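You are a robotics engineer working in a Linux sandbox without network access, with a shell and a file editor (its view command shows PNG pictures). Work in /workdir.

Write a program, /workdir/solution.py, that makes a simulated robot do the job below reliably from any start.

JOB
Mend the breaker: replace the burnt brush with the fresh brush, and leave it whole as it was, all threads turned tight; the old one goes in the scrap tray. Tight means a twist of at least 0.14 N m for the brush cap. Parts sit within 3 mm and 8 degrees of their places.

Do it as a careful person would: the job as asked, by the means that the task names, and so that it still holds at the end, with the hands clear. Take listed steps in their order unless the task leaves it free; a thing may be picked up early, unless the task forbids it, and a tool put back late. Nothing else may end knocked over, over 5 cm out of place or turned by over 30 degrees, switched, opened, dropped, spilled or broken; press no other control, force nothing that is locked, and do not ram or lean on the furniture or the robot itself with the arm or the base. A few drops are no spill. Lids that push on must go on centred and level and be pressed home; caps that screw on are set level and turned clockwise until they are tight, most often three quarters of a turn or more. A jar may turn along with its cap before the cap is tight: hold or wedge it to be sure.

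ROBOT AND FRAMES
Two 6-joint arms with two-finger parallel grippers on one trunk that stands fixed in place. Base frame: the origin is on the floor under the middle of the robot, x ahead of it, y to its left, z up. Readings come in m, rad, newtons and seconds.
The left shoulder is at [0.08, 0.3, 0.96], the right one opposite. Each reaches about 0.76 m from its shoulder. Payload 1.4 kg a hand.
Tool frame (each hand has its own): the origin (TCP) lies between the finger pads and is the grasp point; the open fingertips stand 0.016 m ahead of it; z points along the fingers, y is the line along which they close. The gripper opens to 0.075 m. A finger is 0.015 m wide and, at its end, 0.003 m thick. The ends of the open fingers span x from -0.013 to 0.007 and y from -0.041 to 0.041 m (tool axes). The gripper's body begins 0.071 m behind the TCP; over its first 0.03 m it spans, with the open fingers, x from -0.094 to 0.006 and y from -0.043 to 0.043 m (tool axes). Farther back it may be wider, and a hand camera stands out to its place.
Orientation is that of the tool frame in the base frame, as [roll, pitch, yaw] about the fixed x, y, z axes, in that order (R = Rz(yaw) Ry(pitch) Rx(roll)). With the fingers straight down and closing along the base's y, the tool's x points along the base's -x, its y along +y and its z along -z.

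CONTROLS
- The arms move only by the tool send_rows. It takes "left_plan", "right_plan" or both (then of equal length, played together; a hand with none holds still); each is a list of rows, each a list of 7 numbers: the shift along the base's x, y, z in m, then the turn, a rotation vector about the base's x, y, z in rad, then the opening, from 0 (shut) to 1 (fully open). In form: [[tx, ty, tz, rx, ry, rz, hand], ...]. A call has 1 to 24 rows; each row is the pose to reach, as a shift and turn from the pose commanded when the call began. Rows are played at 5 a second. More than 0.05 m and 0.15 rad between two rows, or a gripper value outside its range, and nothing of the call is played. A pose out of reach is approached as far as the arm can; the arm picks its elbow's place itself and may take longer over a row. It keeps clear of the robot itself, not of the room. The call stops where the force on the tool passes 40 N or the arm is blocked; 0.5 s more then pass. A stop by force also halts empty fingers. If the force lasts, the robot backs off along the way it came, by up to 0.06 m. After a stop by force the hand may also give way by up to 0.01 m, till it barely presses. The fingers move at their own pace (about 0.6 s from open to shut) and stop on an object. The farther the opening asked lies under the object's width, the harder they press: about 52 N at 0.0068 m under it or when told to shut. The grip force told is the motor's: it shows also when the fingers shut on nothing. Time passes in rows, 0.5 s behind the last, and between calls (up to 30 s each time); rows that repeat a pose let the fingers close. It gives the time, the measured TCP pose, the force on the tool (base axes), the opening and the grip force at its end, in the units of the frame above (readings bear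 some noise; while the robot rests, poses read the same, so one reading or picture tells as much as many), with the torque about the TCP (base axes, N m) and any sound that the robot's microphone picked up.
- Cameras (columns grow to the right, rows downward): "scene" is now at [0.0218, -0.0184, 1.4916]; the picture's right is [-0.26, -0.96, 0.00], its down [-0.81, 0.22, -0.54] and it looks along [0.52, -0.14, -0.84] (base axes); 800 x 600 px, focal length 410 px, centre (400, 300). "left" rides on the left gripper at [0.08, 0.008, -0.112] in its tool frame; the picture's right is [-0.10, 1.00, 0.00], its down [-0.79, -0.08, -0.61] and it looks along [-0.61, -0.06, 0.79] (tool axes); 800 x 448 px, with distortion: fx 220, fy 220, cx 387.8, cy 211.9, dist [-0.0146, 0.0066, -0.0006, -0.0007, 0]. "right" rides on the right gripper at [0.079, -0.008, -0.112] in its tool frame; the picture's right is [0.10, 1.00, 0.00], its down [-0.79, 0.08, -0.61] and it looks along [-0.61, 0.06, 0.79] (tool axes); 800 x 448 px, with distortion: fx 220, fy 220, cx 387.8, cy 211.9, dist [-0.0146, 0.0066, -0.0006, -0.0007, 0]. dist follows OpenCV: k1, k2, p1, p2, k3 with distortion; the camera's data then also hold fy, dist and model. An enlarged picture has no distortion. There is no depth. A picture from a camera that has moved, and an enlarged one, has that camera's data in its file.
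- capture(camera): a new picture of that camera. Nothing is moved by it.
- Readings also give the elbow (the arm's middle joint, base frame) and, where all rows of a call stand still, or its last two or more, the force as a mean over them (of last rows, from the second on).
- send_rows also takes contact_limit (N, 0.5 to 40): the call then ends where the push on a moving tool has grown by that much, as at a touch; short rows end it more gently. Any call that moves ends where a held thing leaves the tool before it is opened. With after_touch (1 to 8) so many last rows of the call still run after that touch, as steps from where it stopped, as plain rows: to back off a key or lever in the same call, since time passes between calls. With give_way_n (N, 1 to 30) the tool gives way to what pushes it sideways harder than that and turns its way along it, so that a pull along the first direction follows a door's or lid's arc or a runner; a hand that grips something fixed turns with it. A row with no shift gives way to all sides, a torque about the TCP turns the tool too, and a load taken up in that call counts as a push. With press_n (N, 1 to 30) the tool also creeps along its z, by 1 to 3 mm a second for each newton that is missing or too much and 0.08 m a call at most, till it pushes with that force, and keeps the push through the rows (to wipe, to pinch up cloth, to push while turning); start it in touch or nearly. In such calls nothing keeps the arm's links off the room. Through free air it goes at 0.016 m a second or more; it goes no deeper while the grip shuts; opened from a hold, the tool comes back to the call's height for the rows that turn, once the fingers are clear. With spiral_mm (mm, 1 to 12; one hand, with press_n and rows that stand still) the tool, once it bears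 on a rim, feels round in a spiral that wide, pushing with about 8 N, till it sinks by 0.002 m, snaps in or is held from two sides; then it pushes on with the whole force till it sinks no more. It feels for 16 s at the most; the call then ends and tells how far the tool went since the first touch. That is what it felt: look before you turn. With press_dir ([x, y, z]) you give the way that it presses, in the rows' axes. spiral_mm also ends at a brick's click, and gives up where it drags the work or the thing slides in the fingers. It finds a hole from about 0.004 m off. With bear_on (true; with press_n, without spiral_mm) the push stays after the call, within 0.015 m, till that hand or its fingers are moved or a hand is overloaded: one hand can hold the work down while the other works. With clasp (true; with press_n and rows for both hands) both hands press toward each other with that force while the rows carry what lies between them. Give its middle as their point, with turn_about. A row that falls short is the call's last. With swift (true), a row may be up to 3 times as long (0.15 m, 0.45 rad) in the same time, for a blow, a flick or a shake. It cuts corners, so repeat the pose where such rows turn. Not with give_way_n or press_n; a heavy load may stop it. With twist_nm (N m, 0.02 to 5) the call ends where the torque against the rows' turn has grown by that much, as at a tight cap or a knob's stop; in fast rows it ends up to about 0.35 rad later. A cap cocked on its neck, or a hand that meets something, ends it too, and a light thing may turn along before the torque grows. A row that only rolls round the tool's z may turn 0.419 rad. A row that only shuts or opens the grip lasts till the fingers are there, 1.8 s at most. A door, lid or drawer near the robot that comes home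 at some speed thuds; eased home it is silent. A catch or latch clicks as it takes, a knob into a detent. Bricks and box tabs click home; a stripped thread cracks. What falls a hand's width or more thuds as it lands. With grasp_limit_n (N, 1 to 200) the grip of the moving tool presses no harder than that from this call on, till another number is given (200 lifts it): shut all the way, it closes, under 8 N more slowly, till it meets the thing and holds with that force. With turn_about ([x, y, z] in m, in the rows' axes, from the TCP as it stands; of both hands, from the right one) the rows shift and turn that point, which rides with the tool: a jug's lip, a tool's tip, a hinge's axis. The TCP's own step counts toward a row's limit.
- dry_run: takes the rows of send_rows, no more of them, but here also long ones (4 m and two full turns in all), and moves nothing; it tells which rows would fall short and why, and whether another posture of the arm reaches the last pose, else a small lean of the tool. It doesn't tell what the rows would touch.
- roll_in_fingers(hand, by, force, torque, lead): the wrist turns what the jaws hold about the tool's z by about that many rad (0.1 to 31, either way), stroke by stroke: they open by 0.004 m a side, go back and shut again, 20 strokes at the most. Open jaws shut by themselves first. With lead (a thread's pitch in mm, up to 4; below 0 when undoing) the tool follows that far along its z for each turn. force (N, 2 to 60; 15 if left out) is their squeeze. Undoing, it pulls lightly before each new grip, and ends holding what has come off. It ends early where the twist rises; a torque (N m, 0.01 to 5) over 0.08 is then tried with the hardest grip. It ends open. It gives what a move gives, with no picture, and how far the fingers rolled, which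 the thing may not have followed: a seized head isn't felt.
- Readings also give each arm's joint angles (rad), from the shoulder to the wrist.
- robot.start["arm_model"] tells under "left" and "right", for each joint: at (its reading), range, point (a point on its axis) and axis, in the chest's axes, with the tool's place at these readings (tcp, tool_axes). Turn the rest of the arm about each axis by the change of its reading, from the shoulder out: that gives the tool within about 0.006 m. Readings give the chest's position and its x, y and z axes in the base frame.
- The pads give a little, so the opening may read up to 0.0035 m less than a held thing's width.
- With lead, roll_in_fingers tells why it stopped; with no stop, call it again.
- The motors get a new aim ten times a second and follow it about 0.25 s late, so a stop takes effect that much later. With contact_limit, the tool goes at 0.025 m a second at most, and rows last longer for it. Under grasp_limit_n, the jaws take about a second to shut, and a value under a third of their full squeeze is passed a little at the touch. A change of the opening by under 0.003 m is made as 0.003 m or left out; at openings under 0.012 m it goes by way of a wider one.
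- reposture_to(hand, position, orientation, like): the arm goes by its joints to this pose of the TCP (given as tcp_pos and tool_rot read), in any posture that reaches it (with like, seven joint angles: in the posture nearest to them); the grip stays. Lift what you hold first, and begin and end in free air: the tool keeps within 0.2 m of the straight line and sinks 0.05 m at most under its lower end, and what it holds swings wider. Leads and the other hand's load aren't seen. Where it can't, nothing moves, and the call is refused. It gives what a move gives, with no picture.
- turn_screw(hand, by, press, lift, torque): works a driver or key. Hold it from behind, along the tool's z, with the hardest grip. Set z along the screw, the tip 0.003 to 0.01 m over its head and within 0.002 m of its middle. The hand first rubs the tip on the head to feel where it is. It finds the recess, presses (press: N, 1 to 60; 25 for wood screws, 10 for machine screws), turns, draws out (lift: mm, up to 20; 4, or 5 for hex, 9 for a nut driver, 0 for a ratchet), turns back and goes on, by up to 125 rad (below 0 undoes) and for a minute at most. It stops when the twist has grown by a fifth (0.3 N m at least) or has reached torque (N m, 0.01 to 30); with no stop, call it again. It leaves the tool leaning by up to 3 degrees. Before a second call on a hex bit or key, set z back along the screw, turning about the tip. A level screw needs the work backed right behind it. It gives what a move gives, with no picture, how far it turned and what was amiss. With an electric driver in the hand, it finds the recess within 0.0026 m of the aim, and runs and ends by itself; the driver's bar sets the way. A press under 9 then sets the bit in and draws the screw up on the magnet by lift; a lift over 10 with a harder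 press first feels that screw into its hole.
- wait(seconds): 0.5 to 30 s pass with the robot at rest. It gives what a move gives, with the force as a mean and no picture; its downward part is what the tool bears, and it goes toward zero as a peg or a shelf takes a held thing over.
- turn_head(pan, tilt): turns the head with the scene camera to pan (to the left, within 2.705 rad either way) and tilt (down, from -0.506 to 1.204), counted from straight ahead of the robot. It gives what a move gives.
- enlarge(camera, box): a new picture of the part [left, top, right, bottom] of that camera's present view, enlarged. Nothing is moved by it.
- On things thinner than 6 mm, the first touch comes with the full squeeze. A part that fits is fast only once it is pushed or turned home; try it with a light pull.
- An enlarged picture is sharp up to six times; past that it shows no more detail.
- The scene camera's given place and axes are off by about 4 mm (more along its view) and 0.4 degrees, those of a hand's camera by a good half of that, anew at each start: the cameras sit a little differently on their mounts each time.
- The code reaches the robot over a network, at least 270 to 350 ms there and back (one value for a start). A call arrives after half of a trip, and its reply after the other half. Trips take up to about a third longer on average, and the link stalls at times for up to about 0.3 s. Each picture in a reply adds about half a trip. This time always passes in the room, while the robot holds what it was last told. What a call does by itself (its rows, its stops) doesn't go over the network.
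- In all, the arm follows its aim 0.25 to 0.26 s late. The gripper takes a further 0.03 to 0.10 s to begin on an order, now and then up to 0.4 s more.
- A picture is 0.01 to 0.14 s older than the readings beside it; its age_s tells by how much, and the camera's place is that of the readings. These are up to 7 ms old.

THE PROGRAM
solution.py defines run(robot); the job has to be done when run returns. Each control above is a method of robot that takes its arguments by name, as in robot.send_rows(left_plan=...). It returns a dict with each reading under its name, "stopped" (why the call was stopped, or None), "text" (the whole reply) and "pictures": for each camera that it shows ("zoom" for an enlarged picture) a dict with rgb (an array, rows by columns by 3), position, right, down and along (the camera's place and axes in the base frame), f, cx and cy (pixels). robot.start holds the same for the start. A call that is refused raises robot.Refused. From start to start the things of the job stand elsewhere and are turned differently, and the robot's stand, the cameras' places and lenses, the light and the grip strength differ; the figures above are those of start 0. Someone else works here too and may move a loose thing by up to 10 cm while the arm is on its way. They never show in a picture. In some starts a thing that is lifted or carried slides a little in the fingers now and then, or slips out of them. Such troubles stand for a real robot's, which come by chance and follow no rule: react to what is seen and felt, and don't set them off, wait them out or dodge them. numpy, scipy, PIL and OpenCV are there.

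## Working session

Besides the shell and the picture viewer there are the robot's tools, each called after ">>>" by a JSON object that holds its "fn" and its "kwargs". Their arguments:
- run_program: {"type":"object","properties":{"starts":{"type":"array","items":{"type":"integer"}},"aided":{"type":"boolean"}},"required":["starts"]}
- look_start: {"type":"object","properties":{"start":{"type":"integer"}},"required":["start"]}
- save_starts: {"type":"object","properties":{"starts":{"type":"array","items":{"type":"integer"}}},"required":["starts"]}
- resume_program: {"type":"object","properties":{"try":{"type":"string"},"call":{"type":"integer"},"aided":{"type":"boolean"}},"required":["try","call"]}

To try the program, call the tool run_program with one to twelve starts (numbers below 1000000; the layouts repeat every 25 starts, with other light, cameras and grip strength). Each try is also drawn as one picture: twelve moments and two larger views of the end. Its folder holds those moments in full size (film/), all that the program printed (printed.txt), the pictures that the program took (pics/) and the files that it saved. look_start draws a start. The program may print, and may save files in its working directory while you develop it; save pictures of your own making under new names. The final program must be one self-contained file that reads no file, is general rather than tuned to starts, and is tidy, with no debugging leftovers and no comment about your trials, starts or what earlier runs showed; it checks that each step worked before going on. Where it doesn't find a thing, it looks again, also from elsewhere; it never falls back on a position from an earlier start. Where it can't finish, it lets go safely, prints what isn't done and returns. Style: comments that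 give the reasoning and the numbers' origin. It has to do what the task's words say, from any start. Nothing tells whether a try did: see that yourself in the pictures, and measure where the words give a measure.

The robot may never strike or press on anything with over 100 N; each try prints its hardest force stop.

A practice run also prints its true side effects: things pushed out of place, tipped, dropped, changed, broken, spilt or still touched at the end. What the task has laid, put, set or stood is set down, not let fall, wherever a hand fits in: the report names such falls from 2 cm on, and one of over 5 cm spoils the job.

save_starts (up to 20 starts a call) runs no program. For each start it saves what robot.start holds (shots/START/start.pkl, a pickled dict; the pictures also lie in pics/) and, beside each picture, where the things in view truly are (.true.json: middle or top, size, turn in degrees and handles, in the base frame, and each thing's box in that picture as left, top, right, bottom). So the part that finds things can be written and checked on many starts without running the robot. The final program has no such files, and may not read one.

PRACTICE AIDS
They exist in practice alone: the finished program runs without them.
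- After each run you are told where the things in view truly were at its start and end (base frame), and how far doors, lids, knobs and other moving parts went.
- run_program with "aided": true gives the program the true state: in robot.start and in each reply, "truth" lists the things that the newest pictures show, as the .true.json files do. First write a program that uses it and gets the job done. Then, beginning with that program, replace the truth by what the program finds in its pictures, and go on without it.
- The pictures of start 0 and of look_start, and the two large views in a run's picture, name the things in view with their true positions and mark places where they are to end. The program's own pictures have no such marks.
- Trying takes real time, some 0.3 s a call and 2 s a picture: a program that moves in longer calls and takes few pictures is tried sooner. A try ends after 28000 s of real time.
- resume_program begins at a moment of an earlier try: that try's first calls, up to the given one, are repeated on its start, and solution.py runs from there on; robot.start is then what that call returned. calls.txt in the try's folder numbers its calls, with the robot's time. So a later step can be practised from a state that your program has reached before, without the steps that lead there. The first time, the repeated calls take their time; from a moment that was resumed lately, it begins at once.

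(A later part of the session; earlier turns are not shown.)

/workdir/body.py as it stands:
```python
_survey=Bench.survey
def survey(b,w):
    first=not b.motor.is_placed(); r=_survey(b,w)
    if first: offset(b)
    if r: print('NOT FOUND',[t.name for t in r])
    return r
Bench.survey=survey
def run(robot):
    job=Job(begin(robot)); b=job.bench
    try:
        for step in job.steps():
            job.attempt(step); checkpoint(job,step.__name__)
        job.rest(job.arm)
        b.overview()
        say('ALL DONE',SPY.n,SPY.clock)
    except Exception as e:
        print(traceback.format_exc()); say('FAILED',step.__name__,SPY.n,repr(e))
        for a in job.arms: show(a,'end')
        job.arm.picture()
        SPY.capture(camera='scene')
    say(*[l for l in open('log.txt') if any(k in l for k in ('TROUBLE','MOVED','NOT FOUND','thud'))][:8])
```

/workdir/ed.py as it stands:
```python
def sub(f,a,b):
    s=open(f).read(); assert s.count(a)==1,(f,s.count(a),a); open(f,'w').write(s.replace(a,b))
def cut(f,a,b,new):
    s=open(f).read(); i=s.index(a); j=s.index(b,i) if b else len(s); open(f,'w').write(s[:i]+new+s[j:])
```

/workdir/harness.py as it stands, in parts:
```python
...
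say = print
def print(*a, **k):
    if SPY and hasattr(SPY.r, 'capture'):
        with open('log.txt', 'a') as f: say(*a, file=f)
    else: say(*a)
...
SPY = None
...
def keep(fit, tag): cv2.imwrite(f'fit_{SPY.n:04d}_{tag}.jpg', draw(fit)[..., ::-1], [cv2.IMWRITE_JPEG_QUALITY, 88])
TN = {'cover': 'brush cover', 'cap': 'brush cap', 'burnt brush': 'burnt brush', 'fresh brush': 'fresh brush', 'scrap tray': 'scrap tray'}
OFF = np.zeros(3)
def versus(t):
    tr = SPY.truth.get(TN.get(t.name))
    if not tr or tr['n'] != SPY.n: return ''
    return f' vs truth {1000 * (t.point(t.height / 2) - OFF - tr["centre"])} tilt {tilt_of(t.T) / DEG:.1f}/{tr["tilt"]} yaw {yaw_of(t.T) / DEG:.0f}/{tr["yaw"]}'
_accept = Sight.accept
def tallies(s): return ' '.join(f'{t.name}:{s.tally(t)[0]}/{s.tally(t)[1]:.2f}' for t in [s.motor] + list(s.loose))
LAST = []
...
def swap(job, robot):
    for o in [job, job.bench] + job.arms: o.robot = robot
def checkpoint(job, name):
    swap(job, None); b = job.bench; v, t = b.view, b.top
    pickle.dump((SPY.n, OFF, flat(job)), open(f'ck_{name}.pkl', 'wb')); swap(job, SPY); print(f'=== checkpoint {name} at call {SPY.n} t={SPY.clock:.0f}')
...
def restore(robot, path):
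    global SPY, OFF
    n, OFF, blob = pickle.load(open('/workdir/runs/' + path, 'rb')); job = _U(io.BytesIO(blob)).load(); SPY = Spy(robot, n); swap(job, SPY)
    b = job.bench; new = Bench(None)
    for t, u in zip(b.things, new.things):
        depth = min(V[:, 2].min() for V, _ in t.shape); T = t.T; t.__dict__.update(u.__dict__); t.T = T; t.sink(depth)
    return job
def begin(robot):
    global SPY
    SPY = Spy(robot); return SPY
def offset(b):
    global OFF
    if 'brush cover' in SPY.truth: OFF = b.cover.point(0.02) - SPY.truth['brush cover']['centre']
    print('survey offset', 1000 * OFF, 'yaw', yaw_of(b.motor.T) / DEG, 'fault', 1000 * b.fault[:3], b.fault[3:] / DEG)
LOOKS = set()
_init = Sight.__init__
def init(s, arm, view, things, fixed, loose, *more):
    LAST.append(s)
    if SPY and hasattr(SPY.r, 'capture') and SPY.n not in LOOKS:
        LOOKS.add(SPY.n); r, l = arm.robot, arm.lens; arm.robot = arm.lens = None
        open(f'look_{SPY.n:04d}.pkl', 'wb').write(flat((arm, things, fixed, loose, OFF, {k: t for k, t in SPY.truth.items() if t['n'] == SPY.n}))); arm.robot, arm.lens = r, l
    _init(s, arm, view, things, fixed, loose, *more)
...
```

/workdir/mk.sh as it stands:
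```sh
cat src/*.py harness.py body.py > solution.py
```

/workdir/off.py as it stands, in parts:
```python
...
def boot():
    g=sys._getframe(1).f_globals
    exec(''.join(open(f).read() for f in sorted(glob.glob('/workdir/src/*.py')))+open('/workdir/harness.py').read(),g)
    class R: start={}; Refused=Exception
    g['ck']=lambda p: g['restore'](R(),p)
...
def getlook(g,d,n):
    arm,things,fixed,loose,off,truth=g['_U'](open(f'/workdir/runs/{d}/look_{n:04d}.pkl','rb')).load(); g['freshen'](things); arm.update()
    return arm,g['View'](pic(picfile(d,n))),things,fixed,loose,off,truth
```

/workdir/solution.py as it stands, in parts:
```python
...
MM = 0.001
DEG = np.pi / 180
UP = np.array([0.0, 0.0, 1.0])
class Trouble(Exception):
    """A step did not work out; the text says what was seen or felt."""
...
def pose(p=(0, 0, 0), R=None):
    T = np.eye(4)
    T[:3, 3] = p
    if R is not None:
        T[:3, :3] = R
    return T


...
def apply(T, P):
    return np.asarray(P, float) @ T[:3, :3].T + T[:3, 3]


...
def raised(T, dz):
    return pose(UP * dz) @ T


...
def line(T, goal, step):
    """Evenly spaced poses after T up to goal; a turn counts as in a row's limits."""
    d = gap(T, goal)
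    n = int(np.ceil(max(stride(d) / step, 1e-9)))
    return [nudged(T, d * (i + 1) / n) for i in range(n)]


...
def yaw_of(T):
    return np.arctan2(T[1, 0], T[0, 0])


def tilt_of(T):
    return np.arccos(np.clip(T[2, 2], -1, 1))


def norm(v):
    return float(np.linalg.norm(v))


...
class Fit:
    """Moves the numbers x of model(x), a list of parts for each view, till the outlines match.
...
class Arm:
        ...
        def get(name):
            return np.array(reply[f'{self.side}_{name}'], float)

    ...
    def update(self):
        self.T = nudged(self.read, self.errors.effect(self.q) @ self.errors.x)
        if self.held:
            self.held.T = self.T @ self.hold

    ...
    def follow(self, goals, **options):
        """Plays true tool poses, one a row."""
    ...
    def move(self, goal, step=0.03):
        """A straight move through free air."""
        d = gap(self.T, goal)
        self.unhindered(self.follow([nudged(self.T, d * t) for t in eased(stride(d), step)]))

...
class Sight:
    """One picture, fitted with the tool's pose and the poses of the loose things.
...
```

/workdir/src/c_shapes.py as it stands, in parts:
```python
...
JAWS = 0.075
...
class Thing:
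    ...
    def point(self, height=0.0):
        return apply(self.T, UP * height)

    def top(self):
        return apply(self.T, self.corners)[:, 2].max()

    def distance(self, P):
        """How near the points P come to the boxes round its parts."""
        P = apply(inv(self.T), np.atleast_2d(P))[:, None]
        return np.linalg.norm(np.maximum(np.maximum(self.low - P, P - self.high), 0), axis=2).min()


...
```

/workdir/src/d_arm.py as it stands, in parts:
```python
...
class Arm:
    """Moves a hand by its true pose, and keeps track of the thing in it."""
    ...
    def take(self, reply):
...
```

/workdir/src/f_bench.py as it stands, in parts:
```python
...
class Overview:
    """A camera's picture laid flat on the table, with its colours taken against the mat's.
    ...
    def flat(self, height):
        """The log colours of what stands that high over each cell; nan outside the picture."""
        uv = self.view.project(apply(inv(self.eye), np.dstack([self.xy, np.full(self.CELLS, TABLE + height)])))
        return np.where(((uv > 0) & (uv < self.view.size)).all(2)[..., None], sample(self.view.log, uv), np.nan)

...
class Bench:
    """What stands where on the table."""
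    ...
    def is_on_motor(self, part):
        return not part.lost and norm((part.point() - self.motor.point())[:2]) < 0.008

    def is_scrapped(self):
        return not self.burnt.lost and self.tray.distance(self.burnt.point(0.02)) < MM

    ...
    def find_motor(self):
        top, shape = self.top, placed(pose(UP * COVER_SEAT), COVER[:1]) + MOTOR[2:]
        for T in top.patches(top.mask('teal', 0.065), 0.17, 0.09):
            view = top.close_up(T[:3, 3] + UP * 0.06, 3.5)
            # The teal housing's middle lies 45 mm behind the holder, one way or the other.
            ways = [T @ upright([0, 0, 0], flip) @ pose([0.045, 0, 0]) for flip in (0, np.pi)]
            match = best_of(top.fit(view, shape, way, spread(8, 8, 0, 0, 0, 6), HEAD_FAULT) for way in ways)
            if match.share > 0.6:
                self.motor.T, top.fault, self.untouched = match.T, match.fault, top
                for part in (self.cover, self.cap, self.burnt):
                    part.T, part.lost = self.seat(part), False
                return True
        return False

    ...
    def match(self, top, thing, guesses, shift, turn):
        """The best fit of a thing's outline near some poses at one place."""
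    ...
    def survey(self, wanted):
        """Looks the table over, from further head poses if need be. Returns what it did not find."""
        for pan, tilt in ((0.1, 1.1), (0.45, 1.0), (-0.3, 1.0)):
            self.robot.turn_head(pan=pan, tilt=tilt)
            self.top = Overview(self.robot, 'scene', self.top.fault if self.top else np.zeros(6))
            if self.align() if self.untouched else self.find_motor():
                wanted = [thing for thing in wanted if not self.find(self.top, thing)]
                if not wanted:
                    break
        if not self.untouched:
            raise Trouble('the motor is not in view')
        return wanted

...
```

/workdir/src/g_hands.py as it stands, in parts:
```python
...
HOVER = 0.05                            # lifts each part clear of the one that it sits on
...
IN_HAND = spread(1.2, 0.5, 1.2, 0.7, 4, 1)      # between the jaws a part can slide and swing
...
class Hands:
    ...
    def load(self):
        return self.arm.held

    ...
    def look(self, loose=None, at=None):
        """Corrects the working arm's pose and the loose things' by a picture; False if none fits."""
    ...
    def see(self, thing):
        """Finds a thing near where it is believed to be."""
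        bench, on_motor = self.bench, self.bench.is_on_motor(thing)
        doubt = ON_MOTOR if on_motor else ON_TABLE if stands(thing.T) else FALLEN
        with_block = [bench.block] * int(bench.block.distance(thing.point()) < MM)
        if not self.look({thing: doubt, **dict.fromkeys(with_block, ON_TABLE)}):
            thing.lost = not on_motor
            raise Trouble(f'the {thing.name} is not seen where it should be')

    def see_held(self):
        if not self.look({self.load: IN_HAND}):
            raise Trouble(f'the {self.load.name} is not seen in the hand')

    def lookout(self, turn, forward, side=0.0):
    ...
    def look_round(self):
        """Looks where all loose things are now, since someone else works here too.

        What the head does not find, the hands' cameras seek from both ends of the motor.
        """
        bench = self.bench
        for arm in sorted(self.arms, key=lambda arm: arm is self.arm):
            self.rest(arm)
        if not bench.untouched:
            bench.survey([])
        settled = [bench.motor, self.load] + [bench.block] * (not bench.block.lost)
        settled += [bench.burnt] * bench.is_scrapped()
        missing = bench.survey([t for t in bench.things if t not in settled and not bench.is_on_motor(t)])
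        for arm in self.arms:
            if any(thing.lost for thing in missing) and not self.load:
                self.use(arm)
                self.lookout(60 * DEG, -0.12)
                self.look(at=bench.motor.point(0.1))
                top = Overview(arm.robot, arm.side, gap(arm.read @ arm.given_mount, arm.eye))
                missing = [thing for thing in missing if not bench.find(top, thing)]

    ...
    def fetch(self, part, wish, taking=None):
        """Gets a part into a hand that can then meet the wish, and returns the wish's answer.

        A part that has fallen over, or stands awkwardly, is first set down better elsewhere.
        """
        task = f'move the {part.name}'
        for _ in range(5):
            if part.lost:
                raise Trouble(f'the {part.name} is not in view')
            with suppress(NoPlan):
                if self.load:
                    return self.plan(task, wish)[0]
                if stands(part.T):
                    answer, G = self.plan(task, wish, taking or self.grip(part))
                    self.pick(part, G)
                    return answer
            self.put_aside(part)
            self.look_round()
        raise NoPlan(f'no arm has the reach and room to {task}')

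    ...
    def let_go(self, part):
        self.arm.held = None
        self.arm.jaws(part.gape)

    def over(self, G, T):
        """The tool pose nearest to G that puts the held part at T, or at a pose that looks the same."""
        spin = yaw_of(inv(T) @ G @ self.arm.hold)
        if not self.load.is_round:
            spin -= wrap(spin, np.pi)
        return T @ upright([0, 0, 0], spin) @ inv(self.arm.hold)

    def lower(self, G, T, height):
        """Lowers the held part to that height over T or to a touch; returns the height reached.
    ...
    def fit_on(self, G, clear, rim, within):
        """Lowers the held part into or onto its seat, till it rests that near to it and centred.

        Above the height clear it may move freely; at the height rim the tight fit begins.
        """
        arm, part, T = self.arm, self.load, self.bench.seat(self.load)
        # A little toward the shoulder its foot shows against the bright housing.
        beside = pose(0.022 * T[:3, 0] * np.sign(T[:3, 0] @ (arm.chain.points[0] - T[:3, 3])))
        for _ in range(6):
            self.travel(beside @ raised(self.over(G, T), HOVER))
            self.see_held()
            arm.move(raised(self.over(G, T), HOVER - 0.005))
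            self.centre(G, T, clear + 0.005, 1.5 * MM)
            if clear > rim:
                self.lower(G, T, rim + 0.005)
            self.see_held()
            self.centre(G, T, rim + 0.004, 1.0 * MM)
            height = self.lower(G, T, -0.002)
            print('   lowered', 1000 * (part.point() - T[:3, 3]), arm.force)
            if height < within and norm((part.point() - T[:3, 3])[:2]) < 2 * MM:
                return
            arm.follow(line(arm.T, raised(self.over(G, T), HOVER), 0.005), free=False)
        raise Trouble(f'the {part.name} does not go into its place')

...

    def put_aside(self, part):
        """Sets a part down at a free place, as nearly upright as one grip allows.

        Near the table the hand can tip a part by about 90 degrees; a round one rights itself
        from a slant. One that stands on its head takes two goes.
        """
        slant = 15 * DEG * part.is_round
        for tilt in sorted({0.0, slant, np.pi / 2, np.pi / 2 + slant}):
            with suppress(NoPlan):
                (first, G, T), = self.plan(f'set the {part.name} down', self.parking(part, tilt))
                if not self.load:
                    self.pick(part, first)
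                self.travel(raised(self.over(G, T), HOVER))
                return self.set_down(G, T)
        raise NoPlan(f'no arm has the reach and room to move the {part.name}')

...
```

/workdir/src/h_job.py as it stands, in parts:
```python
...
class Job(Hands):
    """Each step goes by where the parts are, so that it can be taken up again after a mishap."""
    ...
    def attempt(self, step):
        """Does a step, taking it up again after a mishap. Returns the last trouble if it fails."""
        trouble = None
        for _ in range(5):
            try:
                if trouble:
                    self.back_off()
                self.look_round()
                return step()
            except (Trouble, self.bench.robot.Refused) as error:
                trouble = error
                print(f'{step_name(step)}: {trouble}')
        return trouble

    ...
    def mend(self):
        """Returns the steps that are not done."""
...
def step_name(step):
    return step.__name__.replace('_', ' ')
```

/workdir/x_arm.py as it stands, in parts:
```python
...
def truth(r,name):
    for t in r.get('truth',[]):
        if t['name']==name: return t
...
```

```bash
cd /workdir && python - <<'EOF'
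from ed import sub,cut
sub('src/c_shapes.py',"        return np.linalg.norm(np.maximum(np.maximum(self.low - P, P - self.high), 0), axis=2).min()","        return float(np.linalg.norm(np.maximum(np.maximum(self.low - P, P - self.high), 0), axis=2).min())")
sub('src/g_hands.py',"[bench.block] * int(bench.block.distance(thing.point()) < MM)","[bench.block] * (bench.block.distance(thing.point()) < MM)")
sub('src/g_hands.py',"""        if not bench.untouched:
            bench.survey([])
        settled = [bench.motor, self.load] + [bench.block] * (not bench.block.lost)
        settled += [bench.burnt] * bench.is_scrapped()
        missing = bench.survey([t for t in bench.things if t not in settled and not bench.is_on_motor(t)])
""","""        settled = [self.load] + [bench.block] * (not bench.block.lost) + [bench.burnt] * bench.is_scrapped()
        missing = bench.survey([thing for thing in bench.things if thing not in settled])
""")
sub('src/f_bench.py',"wanted = [thing for thing in wanted if not self.find(self.top, thing)]","wanted = [t for t in wanted if not (self.is_on_motor(t) or self.find(self.top, t))]")
sub('src/f_bench.py',"""                self.motor.T, top.fault, self.untouched = match.T, match.fault, top
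""","""                self.motor.T, self.motor.lost, top.fault, self.untouched = match.T, False, match.fault, top
""")
sub('src/g_hands.py',"""        if not self.look({self.load: IN_HAND}):
            raise Trouble(f'the {self.load.name} is not seen in the hand')
""","""        return self.look({self.load: IN_HAND})
""")
sub('src/g_hands.py',"""            self.see_held()
            arm.move(raised(self.over(G, T), HOVER - 0.005))
            self.centre""","""            if not self.see_held():
                break
            arm.move(raised(self.over(G, T), HOVER - 0.005))
            self.centre""")
sub('src/g_hands.py',"""        raise Trouble(f'the {part.name} does not go into its place')""","""        self.put_aside(part)
        raise Trouble(f'the {part.name} does not go into its place from this grip')""")
cut('src/g_hands.py',"""        self.see_held()
        arm.move(raised(self.over(G, T), HOVER - 0.005))
        if self.lower""","    def put_aside","""        seen = self.see_held()
        arm.move(raised(self.over(G, T), HOVER - 0.005))
        if self.lower(G, T, -0.005) > 0.005 and seen:
            arm.follow(line(arm.T, raised(self.over(G, T), HOVER), 0.01), free=False)
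            raise Trouble(f'the {part.name} meets something on the way down')
        self.let_go(part)
        part.T = pose([*part.point()[:2], T[2, 3]], T[:3, :3])
        # Let go unseen or at a slant, it comes to rest in a way that has to be looked at.
        part.lost = not seen or tilt_of(T) > 5 * DEG
        arm.move(raised(arm.T, HOVER))

""")
sub('src/h_job.py',"print(f'{step_name(step)}: {trouble}')","print(f'TROUBLE {step_name(step)}: {trouble}')")
# harness
cut('harness.py','def versus(t):','_accept =','''def versus(t, T=None):
    tr = SPY.truth.get(TN.get(t.name)); T = t.T if T is None else T
    if not tr or tr['n'] < SPY.n - 3: return f'{1000 * T[:3, 3]} tilt {tilt_of(T) / DEG:.0f}'
    return f' vs truth {1000 * (apply(T, UP * t.height / 2) - OFF - tr["centre"])} tilt {tilt_of(T) / DEG:.1f}/{tr["tilt"]} yaw {yaw_of(T) / DEG:.0f}/{tr["yaw"]}'
''')
sub('harness.py',"    for o in [job, job.bench] + job.arms: o.robot = robot","    for o in [job.bench, job.bench.top, job.bench.untouched] + job.arms: o.robot = robot")
sub('harness.py',"swap(job, None); b = job.bench; v, t = b.view, b.top","swap(job, None)")
cut('harness.py',"    b = job.bench; new = Bench(None)","def begin","    freshen(job.bench.things); return job\n")
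cut('harness.py',"def init(s, arm",None,'''import copy
def init(s, arm, view, bench, loose, *more):
    LAST.append(s)
    if SPY and hasattr(SPY.r, 'capture') and SPY.n not in LOOKS:
        LOOKS.add(SPY.n); r, l = arm.robot, arm.lens; arm.robot = arm.lens = None; b = copy.copy(bench); b.robot = b.top = b.untouched = None
        open(f'look_{SPY.n:04d}.pkl', 'wb').write(flat((arm, b, loose, OFF, {k: t for k, t in SPY.truth.items() if t['n'] == SPY.n}))); arm.robot, arm.lens = r, l
    _init(s, arm, view, bench, loose, *more)
Sight.__init__ = init
def freshen(things):
    new = {t.name: t for t in Bench(None).things}
    for t in things:
        T, lost = t.T, t.lost; t.__dict__.update(new[t.name].__dict__); t.T, t.lost = T, lost
_fm = Bench.find_motor
def fm(b):
    r = _fm(b)
    if r: offset(b)
    return r
Bench.find_motor = fm
_fit = Overview.fit
FITS = []
_refine = Fit.refine
def refine(s, *a): FITS[:] = [s]; return _refine(s, *a)
Fit.refine = refine
ALL = []
def ofit(s, *a, **k):
    m = _fit(s, *a, **k); ALL.append((m.share, FITS[0])); return m
Overview.fit = ofit
_find = Bench.find
def find(b, top, t):
    ALL.clear(); lost = t.lost; t0 = time.process_time(); r = _find(b, top, t)
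    if len(ALL) > 2 or not r:
        print('      shares', [round(a, 2) for a in sorted([a for a, _ in ALL])[::-1][:5]], len(ALL), f'{time.process_time() - t0:.0f}s')
        if ALL: keep(max(ALL, key=lambda a: a[0])[1], 'find')
    if not r: print('NOT FOUND', t.name, top.camera)
    return r
Bench.find = find
_attempt = Job.attempt
def attempt(job, step):
    r = _attempt(job, step)
    if job.bench.untouched and step.__name__ != 'clear_off' and not r: checkpoint(job, step.__name__)
    return r
Job.attempt = attempt
def report(job, undone):
    say('UNDONE' if undone else 'ALL DONE', [s.__name__ for s in undone], SPY.n, SPY.clock)
    say(*[l for l in open('log.txt') if any(k in l for k in ('TROUBLE', 'MOVED', 'NOT FOUND', 'thud', 'DROP'))][:8], end='')
''')
open('body.py','w').write('''def run(robot):
    job=Job(begin(robot))
    report(job,job.mend())
''')
sub('off.py',"arm,things,fixed,loose,off,truth=g['_U'](open(f'/workdir/runs/{d}/look_{n:04d}.pkl','rb')).load(); g['freshen'](things); arm.update()","arm,bench,loose,off,truth=g['_U'](open(f'/workdir/runs/{d}/look_{n:04d}.pkl','rb')).load(); g['freshen'](bench.things); arm.update()")
sub('off.py',"things,fixed,loose,off,truth\n","bench,loose,off,truth\n")
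EOF
cp body.py body_full.py; sh mk.sh && python -c "import solution" && python -m pyflakes solution.py 2>/dev/null | head
```

```text
(no output)
```

>>> {"fn": "run_program", "kwargs": {"starts": [107,200,208,212], "aided": true}}

```text
start 107: the program crashed; ended at 8 s after 5 calls; force stops 0; side effects: none; picture: runs/035_start107/film.png
truly, at the start (base frame, m): fresh brush middle [0.485, -0.13, 0.765], turned -81.0 degrees; brush cover middle [0.443, 0.005, 0.866], turned -81.0 degrees; scrap top [0.33, -0.149, 0.744], turned -73.0 degrees; red tray middle [0.326, 0.326, 0.758], turned -81.0 degrees; scrap tray middle [0.33, -0.149, 0.754], turned -73.0 degrees; brush leaflet middle [0.627, 0.129, 0.873], turned -94.0 degrees
truly, at the end (base frame, m): fresh brush middle [0.485, -0.13, 0.765], turned -81.0 degrees; brush cover middle [0.443, 0.005, 0.866], turned -81.0 degrees; scrap top [0.33, -0.149, 0.744], turned -73.0 degrees; red tray middle [0.326, 0.326, 0.758], turned -81.0 degrees; scrap tray middle [0.33, -0.149, 0.754], turned -73.0 degrees
Traceback (most recent call last):
  File "solution.py", line 1836, in run
    report(job,job.mend())
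               ~~~~~~~~^^
  File "solution.py", line 1687, in mend
    if self.attempt(step):
       ~~~~~~~~~~~~^^^^^^
  File "solution.py", line 1827, in attempt
    r = _attempt(job, step)
  File "solution.py", line 1668, in attempt
    self.look_round()
    ~~~~~~~~~~~~~~~^^
  File "solution.py", line 1185, in look_round
    missing = bench.survey([thing for thing in bench.things if thing not in settled])
  File "solution.py", line 1049, in survey
    if self.align() if self.untouched else self.find_motor():
                                           ~~~~~~~~~~~~~~~^^
  File "solution.py", line 1804, in fm
    if r: offset(b)
          ~~~~~~^^^
  File "solution.py", line 1786, in offset
    print('survey offset', 1000 * OFF, 'yaw', yaw_of(b.motor.T) / DEG, 'fault', 1000 * b.fault[:3], b.fault[3:] / DEG)
                                                                                       ^^^^^^^
AttributeError: 'Bench' object has no attribute 'fault'

start 200: the program crashed; ended at 8 s after 5 calls; force stops 0; side effects: none; picture: runs/035_start200/film.png
truly, at the start (base frame, m): fresh brush middle [0.435, -0.08, 0.765], turned -81.0 degrees; brush cover middle [0.393, 0.055, 0.866], turned -81.0 degrees; scrap top [0.288, -0.063, 0.744], turned -75.0 degrees; red tray middle [0.276, 0.376, 0.758], turned -81.0 degrees; scrap tray middle [0.288, -0.063, 0.754], turned -75.0 degrees; brush leaflet middle [0.622, 0.11, 0.873], turned -85.0 degrees
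truly, at the end (base frame, m): fresh brush middle [0.435, -0.08, 0.765], turned -81.0 degrees; brush cover middle [0.393, 0.055, 0.866], turned -81.0 degrees; scrap top [0.288, -0.063, 0.744], turned -75.0 degrees; red tray middle [0.276, 0.376, 0.758], turned -81.0 degrees; scrap tray middle [0.288, -0.063, 0.754], turned -75.0 degrees
Traceback (most recent call last):
  File "solution.py", line 1836, in run
    report(job,job.mend())
               ~~~~~~~~^^
  File "solution.py", line 1687, in mend
    if self.attempt(step):
       ~~~~~~~~~~~~^^^^^^
  File "solution.py", line 1827, in attempt
    r = _attempt(job, step)
  File "solution.py", line 1668, in attempt
    self.look_round()
    ~~~~~~~~~~~~~~~^^
  File "solution.py", line 1185, in look_round
    missing = bench.survey([thing for thing in bench.things if thing not in settled])
  File "solution.py", line 1049, in survey
    if self.align() if self.untouched else self.find_motor():
                                           ~~~~~~~~~~~~~~~^^
  File "solution.py", line 1804, in fm
    if r: offset(b)
          ~~~~~~^^^
  File "solution.py", line 1786, in offset
    print('survey offset', 1000 * OFF, 'yaw', yaw_of(b.motor.T) / DEG, 'fault', 1000 * b.fault[:3], b.fault[3:] / DEG)
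                                                                                       ^^^^^^^
AttributeError: 'Bench' object has no attribute 'fault'

start 208: the program crashed; ended at 8 s after 5 calls; force stops 0; side effects: none; picture: runs/035_start208/film.png
truly, at the start (base frame, m): fresh brush middle [0.535, -0.03, 0.765], turned -81.0 degrees; brush cover middle [0.493, 0.105, 0.866], turned -81.0 degrees; scrap top [0.427, -0.035, 0.744], turned -26.0 degrees; red tray middle [0.376, 0.426, 0.758], turned -81.0 degrees; scrap tray middle [0.427, -0.035, 0.754], turned -26.0 degrees; brush leaflet middle [0.725, 0.201, 0.873], turned -78.0 degrees
truly, at the end (base frame, m): fresh brush middle [0.535, -0.03, 0.765], turned -81.0 degrees; brush cover middle [0.493, 0.105, 0.866], turned -81.0 degrees; scrap top [0.427, -0.035, 0.744], turned -26.0 degrees; red tray middle [0.376, 0.426, 0.758], turned -81.0 degrees
Traceback (most recent call last):
  File "solution.py", line 1836, in run
    report(job,job.mend())
               ~~~~~~~~^^
  File "solution.py", line 1687, in mend
    if self.attempt(step):
       ~~~~~~~~~~~~^^^^^^
  File "solution.py", line 1827, in attempt
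    r = _attempt(job, step)
  File "solution.py", line 1668, in attempt
    self.look_round()
    ~~~~~~~~~~~~~~~^^
  File "solution.py", line 1185, in look_round
    missing = bench.survey([thing for thing in bench.things if thing not in settled])
  File "solution.py", line 1049, in survey
    if self.align() if self.untouched else self.find_motor():
                                           ~~~~~~~~~~~~~~~^^
  File "solution.py", line 1804, in fm
    if r: offset(b)
          ~~~~~~^^^
  File "solution.py", line 1786, in offset
    print('survey offset', 1000 * OFF, 'yaw', yaw_of(b.motor.T) / DEG, 'fault', 1000 * b.fault[:3], b.fault[3:] / DEG)
                                                                                       ^^^^^^^
AttributeError: 'Bench' object has no attribute 'fault'

start 212: the program crashed; ended at 9 s after 5 calls; force stops 0; side effects: none; picture: runs/035_start212/film.png
truly, at the start (base frame, m): fresh brush middle [0.485, -0.18, 0.765], turned -81.0 degrees; brush cover middle [0.443, -0.045, 0.866], turned -81.0 degrees; scrap top [0.335, -0.226, 0.744], turned 153.0 degrees; red tray middle [0.326, 0.276, 0.758], turned -81.0 degrees; scrap tray middle [0.335, -0.226, 0.754], turned 153.0 degrees; brush leaflet middle [0.678, 0.014, 0.873], turned -69.0 degrees
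truly, at the end (base frame, m): fresh brush middle [0.485, -0.18, 0.765], turned -81.0 degrees; brush cover middle [0.443, -0.045, 0.866], turned -81.0 degrees; scrap top [0.335, -0.226, 0.744], turned 153.0 degrees; red tray middle [0.326, 0.276, 0.758], turned -81.0 degrees; scrap tray middle [0.335, -0.226, 0.754], turned 153.0 degrees
Traceback (most recent call last):
  File "solution.py", line 1836, in run
    report(job,job.mend())
               ~~~~~~~~^^
  File "solution.py", line 1687, in mend
    if self.attempt(step):
       ~~~~~~~~~~~~^^^^^^
  File "solution.py", line 1827, in attempt
    r = _attempt(job, step)
  File "solution.py", line 1668, in attempt
    self.look_round()
    ~~~~~~~~~~~~~~~^^
  File "solution.py", line 1185, in look_round
    missing = bench.survey([thing for thing in bench.things if thing not in settled])
  File "solution.py", line 1049, in survey
    if self.align() if self.untouched else self.find_motor():
                                           ~~~~~~~~~~~~~~~^^
  File "solution.py", line 1804, in fm
    if r: offset(b)
          ~~~~~~^^^
  File "solution.py", line 1786, in offset
    print('survey offset', 1000 * OFF, 'yaw', yaw_of(b.motor.T) / DEG, 'fault', 1000 * b.fault[:3], b.fault[3:] / DEG)
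                                                                                       ^^^^^^^
AttributeError: 'Bench' object has no attribute 'fault'
```

```bash
cd /workdir && sed -i "s/1000 \* b.fault\[:3\], b.fault\[3:\]/1000 * b.top.fault[:3], b.top.fault[3:]/" harness.py && sh mk.sh && wc -l src/*.py | tail -1
```

```text
 1706 total
```

>>> {"fn": "run_program", "kwargs": {"starts": [107], "aided": true}}

```text
start 107: the program ran to its end; ended at 742 s after 406 calls; force stops 0; side effects: none; picture: runs/036_start107/film.png
truly, at the start (base frame, m): fresh brush middle [0.485, -0.13, 0.765], turned -81.0 degrees; brush cover middle [0.443, 0.005, 0.866], turned -81.0 degrees; scrap top [0.33, -0.149, 0.744], turned -73.0 degrees; red tray middle [0.326, 0.326, 0.758], turned -81.0 degrees; scrap tray middle [0.33, -0.149, 0.754], turned -73.0 degrees; brush leaflet middle [0.627, 0.129, 0.873], turned -94.0 degrees
truly, at the end (base frame, m): fresh brush middle [0.444, 0.006, 0.854], turned -81.0 degrees; brush cover middle [0.443, 0.005, 0.866], turned -79.0 degrees; burnt brush middle [0.33, -0.149, 0.766], turned -121.0 degrees; scrap top [0.33, -0.149, 0.744], turned -73.0 degrees; red tray middle [0.326, 0.326, 0.758], turned -81.0 degrees; scrap tray middle [0.33, -0.149, 0.754], turned -73.0 degrees; brush leaflet middle [0.627, 0.129, 0.873], turned -94.0 degrees
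ALL DONE [] 406 740.3
```

```bash
cd /workdir && cat > body_drop.py <<'EOF'
DROPS = {}
STEP = ['']
_att2 = Job.attempt
def att2(job, step): STEP[0] = step.__name__; return _att2(job, step)
Job.attempt = att2
_send = Arm.send
def send(arm, rows, **o):
    k = STEP[0]
    if arm.held and k in DROPS and not o:
        if DROPS[k] < len(rows):
            r = DROPS.pop(k); rows = list(rows[:r + 3]) + [rows[min(r + 2, len(rows) - 1)]] * 5
            plan = [[float(v) for v in row] + [min(1, (arm.width + 0.008) / JAWS) if r <= i < r + 3 else 0.0] for i, row in enumerate(rows)][:24]
            arm.take(arm.robot.send_rows(**{f'{arm.side}_plan': plan}))
            print('DROP', arm.held.name, 'from', (1000 * (arm.held.point() - BENCH[0].motor.point())).round())
            arm.take(arm.robot.send_rows(**{f'{arm.side}_plan': [[0.0] * 7] * 3}))
            rows = [np.zeros(6)]
        else: DROPS[k] -= len(rows)
    return _send(arm, rows, **o)
Arm.send = send
BENCH = []
def run(robot):
    job = Job(begin(robot)); BENCH.append(job.bench)
    rng = np.random.default_rng(int(np.asarray(robot.start['pictures']['scene']['rgb']).sum()) + SEED)
    for s in WHICH: DROPS[s] = int(rng.integers(3, 34))
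    undone = job.mend()
    say('UNDONE' if undone else 'ALL DONE', [s.__name__ for s in undone], SPY.n, SPY.clock)
    say(*[l[:110].rstrip() + '\n' for l in open('log.txt') if any(k in l for k in ('TROUBLE', 'NOT FOUND')) and 'slipped' not in l][:4], end='')
SEED = 0
WHICH = ['take_the_cover_off', 'unscrew_the_cap', 'scrap_the_burnt_brush', 'fit_the_fresh_brush', 'screw_the_cap_on', 'press_the_cover_on']
EOF
cp body_drop.py body.py; sh mk.sh; python -c "import solution"
```

```text
(no output)
```

>>> {"fn": "run_program", "kwargs": {"starts": [301,304,309,313], "aided": true}}

```text
start 301: the program ran to its end; ended at 1007 s after 686 calls; force stops 0; side effects: br cap on the floor; picture: runs/037_start301/film.png
truly, at the start (base frame, m): fresh brush middle [0.485, 0.02, 0.765], turned -81.0 degrees; brush cover middle [0.443, 0.155, 0.866], turned -81.0 degrees; scrap top [0.322, -0.016, 0.744], turned -81.0 degrees; red tray middle [0.326, 0.476, 0.758], turned -81.0 degrees; brush leaflet middle [0.674, 0.255, 0.873], turned -77.0 degrees; scrap tray middle [0.322, -0.016, 0.754], turned -81.0 degrees
truly, at the end (base frame, m): fresh brush middle [0.292, 0.279, 0.745], turned -33.0 degrees; brush cover middle [0.322, 0.115, 0.76], turned -173.0 degrees; burnt brush middle [0.324, -0.016, 0.766], turned -91.0 degrees; scrap top [0.322, -0.016, 0.744], turned -81.0 degrees; red tray middle [0.326, 0.476, 0.758], turned -81.0 degrees; brush leaflet middle [0.674, 0.255, 0.873], turned -77.0 degrees
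UNDONE ['fit_the_fresh_brush', 'screw_the_cap_on', 'press_the_cover_on'] 686 994.9
NOT FOUND cap scene
 NOT FOUND cap scene
 NOT FOUND cap scene
 NOT FOUND cap left

start 304: the program ran to its end; ended at 636 s after 407 calls; force stops 0; side effects: br worn was dropped, not set down; picture: runs/037_start304/film.png
truly, at the start (base frame, m): fresh brush middle [0.535, -0.03, 0.765], turned -81.0 degrees; brush cover middle [0.493, 0.105, 0.866], turned -81.0 degrees; scrap top [0.405, -0.039, 0.744], turned -52.0 degrees; red tray middle [0.376, 0.426, 0.758], turned -81.0 degrees; scrap tray middle [0.405, -0.039, 0.754], turned -52.0 degrees; brush leaflet middle [0.697, 0.148, 0.873], turned -78.0 degrees
truly, at the end (base frame, m): fresh brush middle [0.553, -0.038, 0.762], turned 99.0 degrees; brush cap middle [0.407, 0.072, 0.757], turned -70.0 degrees; brush cover middle [0.33, 0.015, 0.76], turned -116.0 degrees; burnt brush middle [0.453, 0.017, 0.762], turned -80.0 degrees; scrap top [0.405, -0.039, 0.744], turned -52.0 degrees; red tray middle [0.376, 0.426, 0.758], turned -81.0 degrees
UNDONE ['scrap_the_burnt_brush', 'fit_the_fresh_brush', 'screw_the_cap_on', 'press_the_cover_on'] 407 614.5
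TROUBLE scrap the burnt brush: no arm has the reach and room to move the burnt brush
 TROUBLE scrap the burnt brush: no arm has the reach and room to move the burnt brush
 TROUBLE scrap the burnt brush: no arm has the reach and room to move the burnt brush
 TROUBLE scrap the burnt brush: no arm has the reach and room to move the burnt brush

start 309: the program ran to its end; ended at 565 s after 338 calls; force stops 0; side effects: br worn was dropped, not set down; picture: runs/037_start309/film.png
truly, at the start (base frame, m): fresh brush middle [0.485, -0.18, 0.765], turned -81.0 degrees; brush cover middle [0.443, -0.045, 0.866], turned -81.0 degrees; scrap top [0.321, -0.138, 0.744], turned -161.0 degrees; red tray middle [0.326, 0.276, 0.758], turned -81.0 degrees; scrap tray middle [0.321, -0.138, 0.754], turned -161.0 degrees; brush leaflet middle [0.661, 0.087, 0.873], turned -81.0 degrees
truly, at the end (base frame, m): fresh brush middle [0.477, -0.238, 0.745], turned -95.0 degrees; brush cap middle [0.3, 0.042, 0.755], turned -16.0 degrees; brush cover middle [0.313, -0.035, 0.76], turned 18.0 degrees; burnt brush middle [0.297, -0.156, 0.749], turned 80.0 degrees; scrap top [0.321, -0.138, 0.744], turned -161.0 degrees; red tray middle [0.326, 0.276, 0.758], turned -81.0 degrees; scrap tray middle [0.321, -0.138, 0.754], turned -161.0 degrees
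UNDONE ['fit_the_fresh_brush', 'screw_the_cap_on', 'press_the_cover_on'] 338 562.2
TROUBLE fit the fresh brush: the fresh brush is not seen where it should be
 TROUBLE fit the fresh brush: the fresh brush is not seen where it should be
 TROUBLE fit the fresh brush: the fresh brush is not seen where it should be
 TROUBLE fit the fresh brush: the fresh brush is not seen where it should be

start 313: the program ran to its end; ended at 723 s after 452 calls; force stops 0; side effects: none; picture: runs/037_start313/film.png
truly, at the start (base frame, m): fresh brush middle [0.485, -0.08, 0.765], turned -81.0 degrees; brush cover middle [0.443, 0.055, 0.866], turned -81.0 degrees; scrap top [0.344, -0.073, 0.744], turned 111.0 degrees; red tray middle [0.326, 0.376, 0.758], turned -81.0 degrees; scrap tray middle [0.344, -0.073, 0.754], turned 111.0 degrees; brush leaflet middle [0.678, 0.173, 0.873], turned -77.0 degrees
truly, at the end (base frame, m): fresh brush middle [0.433, -0.074, 0.748], turned 166.0 degrees; brush cap middle [0.279, 0.174, 0.757], turned -131.0 degrees; brush cover middle [0.276, 0.073, 0.76], turned -27.0 degrees; burnt brush middle [0.342, -0.073, 0.766], turned -82.0 degrees; scrap top [0.344, -0.073, 0.744], turned 111.0 degrees; red tray middle [0.326, 0.376, 0.758], turned -81.0 degrees; scrap tray middle [0.344, -0.073, 0.754], turned 111.0 degrees
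UNDONE ['fit_the_fresh_brush', 'screw_the_cap_on', 'press_the_cover_on'] 452 719.6
NOT FOUND cap scene
 NOT FOUND cap scene
 NOT FOUND cap scene
 NOT FOUND cap scene
```

```bash
cd /workdir && for s in 301 304 309 313; do echo "== $s"; grep -E "DROP|TROUBLE|plan|shares|find .* True|FAILED|NOT FOUND" runs/037_start$s/log.txt | grep -v "slipped\|find scene block\|scrap tray True" | cut -c1-150 | awk '!/NOT FOUND cap|find [a-z]* cap True 0.[0-5]/ || n++<2' | head -36; done
```

```text
== 301
      shares [0.9, 0.43, 0.31, 0.3, 0.28] 8 1s
   find scene fresh brush True 0.96  vs truth [-0.2 -0.  -0.2] tilt 0.0/0 yaw 99/-81.0
plan set the cover down left 10 1.0
plan set the cover down left 10 1.0
DROP cover from [ -4.   0. 182.]
   find scene cover True 1.0  vs truth [0.1 0.3 0.2] tilt 1.4/0 yaw -81/-83.0
plan set the cover down left 10 1.0
plan unscrew the cap left 10 1.0
plan set the cap down left 10 1.0
DROP cap from [-34.   6. 160.]
   find scene cap True 0.5 [478.4 173.2 740.1] tilt 0
      shares [0.5, 0.48, 0.48, 0.46, 0.46] 101 9s
NOT FOUND cap scene
      shares [0.56, 0.54, 0.49, 0.48, 0.48] 91 8s
      shares [0.57, 0.53, 0.49, 0.48, 0.47] 101 9s
      shares [0.53, 0.51, 0.5, 0.48, 0.46] 101 9s
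   find right cap True 1.0 [278.3   1.6 755.8] tilt 91
      shares [1.0, 0.94, 0.89, 0.82, 0.7] 41 5s
      shares [0.52, 0.51, 0.48, 0.47, 0.46] 102 8s
      shares [0.56, 0.54, 0.49, 0.49, 0.47] 102 8s
      shares [0.58, 0.54, 0.49, 0.49, 0.44] 102 8s
plan move the burnt brush left 10 1.0
DROP burnt brush from [-121. -173.   48.]
      shares [0.54, 0.5, 0.49, 0.47, 0.47] 92 8s
   find scene burnt brush True 0.96  vs truth [ 3.  -0.5 -4.1] tilt 0.0/0 yaw 89/-91.0
      shares [0.96, 0.81, 0.58, 0.51, 0.47] 21 2s
      shares [0.62, 0.55, 0.54, 0.47, 0.47] 82 7s
      shares [0.56, 0.5, 0.49, 0.48, 0.48] 92 8s
      shares [0.62, 0.57, 0.5, 0.49, 0.48] 92 8s
plan move the fresh brush left 20 1.0
DROP fresh brush from [ -3.  15. 160.]
   find scene fresh brush True 0.97  vs truth [ 0.3 -0.7 -0.8] tilt 89.4/90 yaw 152/151.0
      shares [0.97, 0.81, 0.54, 0.42, 0.41] 102 5s
plan set the fresh brush down right 30 0.3
      shares [0.52, 0.52, 0.51, 0.48, 0.48] 82 7s
   find scene fresh brush True 0.79  vs truth [-0.2 -0.4 -0.5] tilt 90.9/90 yaw 179/179.0
== 304
      shares [0.82, 0.52, 0.5, 0.5, 0.4] 8 1s
   find scene fresh brush True 0.9  vs truth [-1.6  0.  -0.1] tilt 0.0/0 yaw 99/-81.0
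plan set the cover down left 15 1.0
plan set the cover down left 15 1.0
DROP cover from [-94. -16. 143.]
   find scene cover True 1.0  vs truth [-0.6  0.6  0.1] tilt 0.0/0 yaw -147/-116.0
      shares [1.0, 0.82, 0.41, 0.4, 0.33] 11 1s
plan unscrew the cap left 15 1.0
plan set the cap down left 15 1.0
DROP cap from [-50.  -6. 137.]
   find scene cap True 0.95  vs truth [-0.2  0.1 -0.3] tilt 89.6/90 yaw -71/-70.0
      shares [0.95, 0.94, 0.57, 0.53, 0.53] 11 1s
plan move the burnt brush left 15 1.0
DROP burnt brush from [ -79. -133.   61.]
   find scene burnt brush True 0.93  vs truth [-0.5  0.8 -0.1] tilt 0.0/0 yaw 99/-80.0
      shares [0.93, 0.72, 0.61, 0.54, 0.5] 21 2s
TROUBLE scrap the burnt brush: no arm has the reach and room to move the burnt brush
TROUBLE scrap the burnt brush: no arm has the reach and room to move the burnt brush
TROUBLE scrap the burnt brush: no arm has the reach and room to move the burnt brush
TROUBLE scrap the burnt brush: no arm has the reach and room to move the burnt brush
plan move the fresh brush left 35 0.6
DROP fresh brush from [  41. -103.   73.]
   find scene fresh brush True 0.81  vs truth [  7.2  -0.9 -13.2] tilt 89.6/90 yaw 33/-56.0
      shares [0.81, 0.79, 0.72, 0.56, 0.55] 182 14s
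plan set the fresh brush down right 15 0.3
plan set the fresh brush down right 10 0.3
TROUBLE fit the fresh brush: the fresh brush does not come away
      shares [0.81, 0.72, 0.56, 0.54, 0.49] 163 12s
TROUBLE fit the fresh brush: no arm has the reach and room to move the fresh brush
      shares [0.79, 0.72, 0.51, 0.51, 0.49] 163 12s
TROUBLE fit the fresh brush: no arm has the reach and room to move the fresh brush
      shares [0.81, 0.75, 0.53, 0.51, 0.47] 163 13s
TROUBLE fit the fresh brush: no arm has the reach and room to move the fresh brush
      shares [0.81, 0.72, 0.54, 0.53, 0.51] 163 13s
== 309
      shares [0.88, 0.49, 0.45, 0.43, 0.4] 8 1s
   find scene fresh brush True 0.89  vs truth [-0.6  0.4 -0.2] tilt 0.0/0 yaw 98/-81.0
      shares [0.89, 0.29, 0.26, 0.0, 0.0] 82 7s
plan set the cover down right 10 1.0
plan set the cover down right 10 1.0
DROP cover from [ -1.  -2. 178.]
   find scene cover True 1.0  vs truth [ 1.  -0.7 -1.3] tilt 7.6/8 yaw -81/-84.0
plan set the cover down right 10 1.0
   find scene cover True 1.0  vs truth [ 0.3 -1.1  0.1] tilt 0.0/0 yaw 9/18.0
      shares [1.0, 0.84, 0.38, 0.35, 0.35] 11 1s
plan unscrew the cap right 10 1.0
plan set the cap down right 10 1.0
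plan move the burnt brush right 15 1.0
DROP burnt brush from [-60. -48. 122.]
   find scene burnt brush True 0.68  vs truth [ 2.  -1.6 -3.6] tilt 87.8/90 yaw -100/80.0
      shares [0.68, 0.64, 0.56, 0.56, 0.52] 181 12s
plan move the fresh brush right 15 1.0
DROP fresh brush from [  4. -21. 141.]
   find scene fresh brush True 0.62  vs truth [-33.6 193.3 110.4] tilt 0.5/90 yaw -81/-95.0
      shares [0.62, 0.49, 0.48, 0.48, 0.46] 162 12s
plan move the fresh brush right 15 1.0
   [285] LOOK FAILED ['motor:284/0.93 fresh brush:37/0.46', 'motor:284/0.93 fresh brush:37/0.46', 'motor:284/0.93 fresh brush:37/0.38', 'motor:284/0.9
TROUBLE fit the fresh brush: the fresh brush is not seen where it should be
plan move the fresh brush right 15 1.0
   [300] LOOK FAILED ['motor:285/0.89 fresh brush:37/0.46', 'motor:285/0.89 fresh brush:37/0.46', 'motor:284/0.89 fresh brush:39/0.38', 'motor:284/0.8
TROUBLE fit the fresh brush: the fresh brush is not seen where it should be
plan move the fresh brush right 15 1.0
   [315] LOOK FAILED ['motor:289/0.89 fresh brush:39/0.38', 'motor:289/0.89 fresh brush:39/0.38', 'motor:290/0.89 fresh brush:39/0.38', 'motor:288/0.8
TROUBLE fit the fresh brush: the fresh brush is not seen where it should be
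plan move the fresh brush right 15 1.0
   [330] LOOK FAILED ['motor:288/0.89 fresh brush:37/0.46', 'motor:288/0.89 fresh brush:37/0.46', 'motor:285/0.90 fresh brush:37/0.43', 'motor:285/0.8
TROUBLE fit the fresh brush: the fresh brush is not seen where it should be
== 313
      shares [0.87, 0.56, 0.47, 0.44, 0.35] 8 1s
   find scene fresh brush True 0.93  vs truth [-1.2 -0.2 -0.1] tilt 0.0/0 yaw 99/-81.0
plan set the cover down left 10 1.0
plan set the cover down left 10 1.0
DROP cover from [-101.   -6.  141.]
   find scene cover True 0.94  vs truth [ 0.4 -0.4  1.5] tilt 178.6/180 yaw -1/-27.0
      shares [0.94, 0.76, 0.46, 0.4, 0.39] 11 1s
plan unscrew the cap left 10 1.0
plan set the cap down left 10 1.0
DROP cap from [-109.   82.  119.]
   find scene cap True 0.57  vs truth [ 208.  -116.4   -1.9] tilt 0.0/90 yaw -61/-131.0
      shares [0.57, 0.55, 0.55, 0.53, 0.52] 91 7s
NOT FOUND cap scene
      shares [0.57, 0.55, 0.54, 0.53, 0.52] 91 7s
   find scene cap True 0.6  vs truth [434.1 104.1   0.1] tilt 93.6/90 yaw 19/-131.0
      shares [0.6, 0.59, 0.55, 0.52, 0.51] 91 7s
   find left cap True 0.85  vs truth [-0.7 -0.4 -0.3] tilt 89.3/90 yaw -131/-131.0
      shares [0.85, 0.78, 0.7, 0.66, 0.62] 101 10s
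      shares [0.55, 0.52, 0.52, 0.51, 0.48] 92 7s
plan move the burnt brush left 10 1.0
      shares [0.59, 0.56, 0.48, 0.48, 0.47] 82 7s
plan move the fresh brush right 30 1.0
plan move the fresh brush right 30 1.0
DROP fresh brush from [  2. -22. 138.]
      shares [0.56, 0.55, 0.54, 0.53, 0.52] 92 7s
   find scene fresh brush True 0.8  vs truth [ 10.4 128.6 107.4] tilt 0.8/90 yaw -81/166.0
      shares [0.8, 0.54, 0.52, 0.52, 0.5] 162 9s
plan move the fresh brush left 10 1.0
   [349] LOOK FAILED ['motor:286/0.88 fresh brush:43/0.23', 'motor:285/0.88 fresh brush:43/0.23', 'motor:289/0.89 fresh brush:43/0.37', 'motor:284/0.8
TROUBLE fit the fresh brush: the fresh brush is not seen where it should be
      shares [0.55, 0.54, 0.52, 0.52, 0.48] 82 7s
plan move the fresh brush left 10 1.0
   [380] LOOK FAILED ['motor:294/0.91 fresh brush:43/0.33', 'motor:294/0.91 fresh brush:43/0.33', 'motor:295/0.92 fresh brush:43/0.33', 'motor:293/0.9
TROUBLE fit the fresh brush: the fresh brush is not seen where it should be
      shares [0.55, 0.55, 0.53, 0.52, 0.52] 82 7s
plan move the fresh brush left 10 1.0
```

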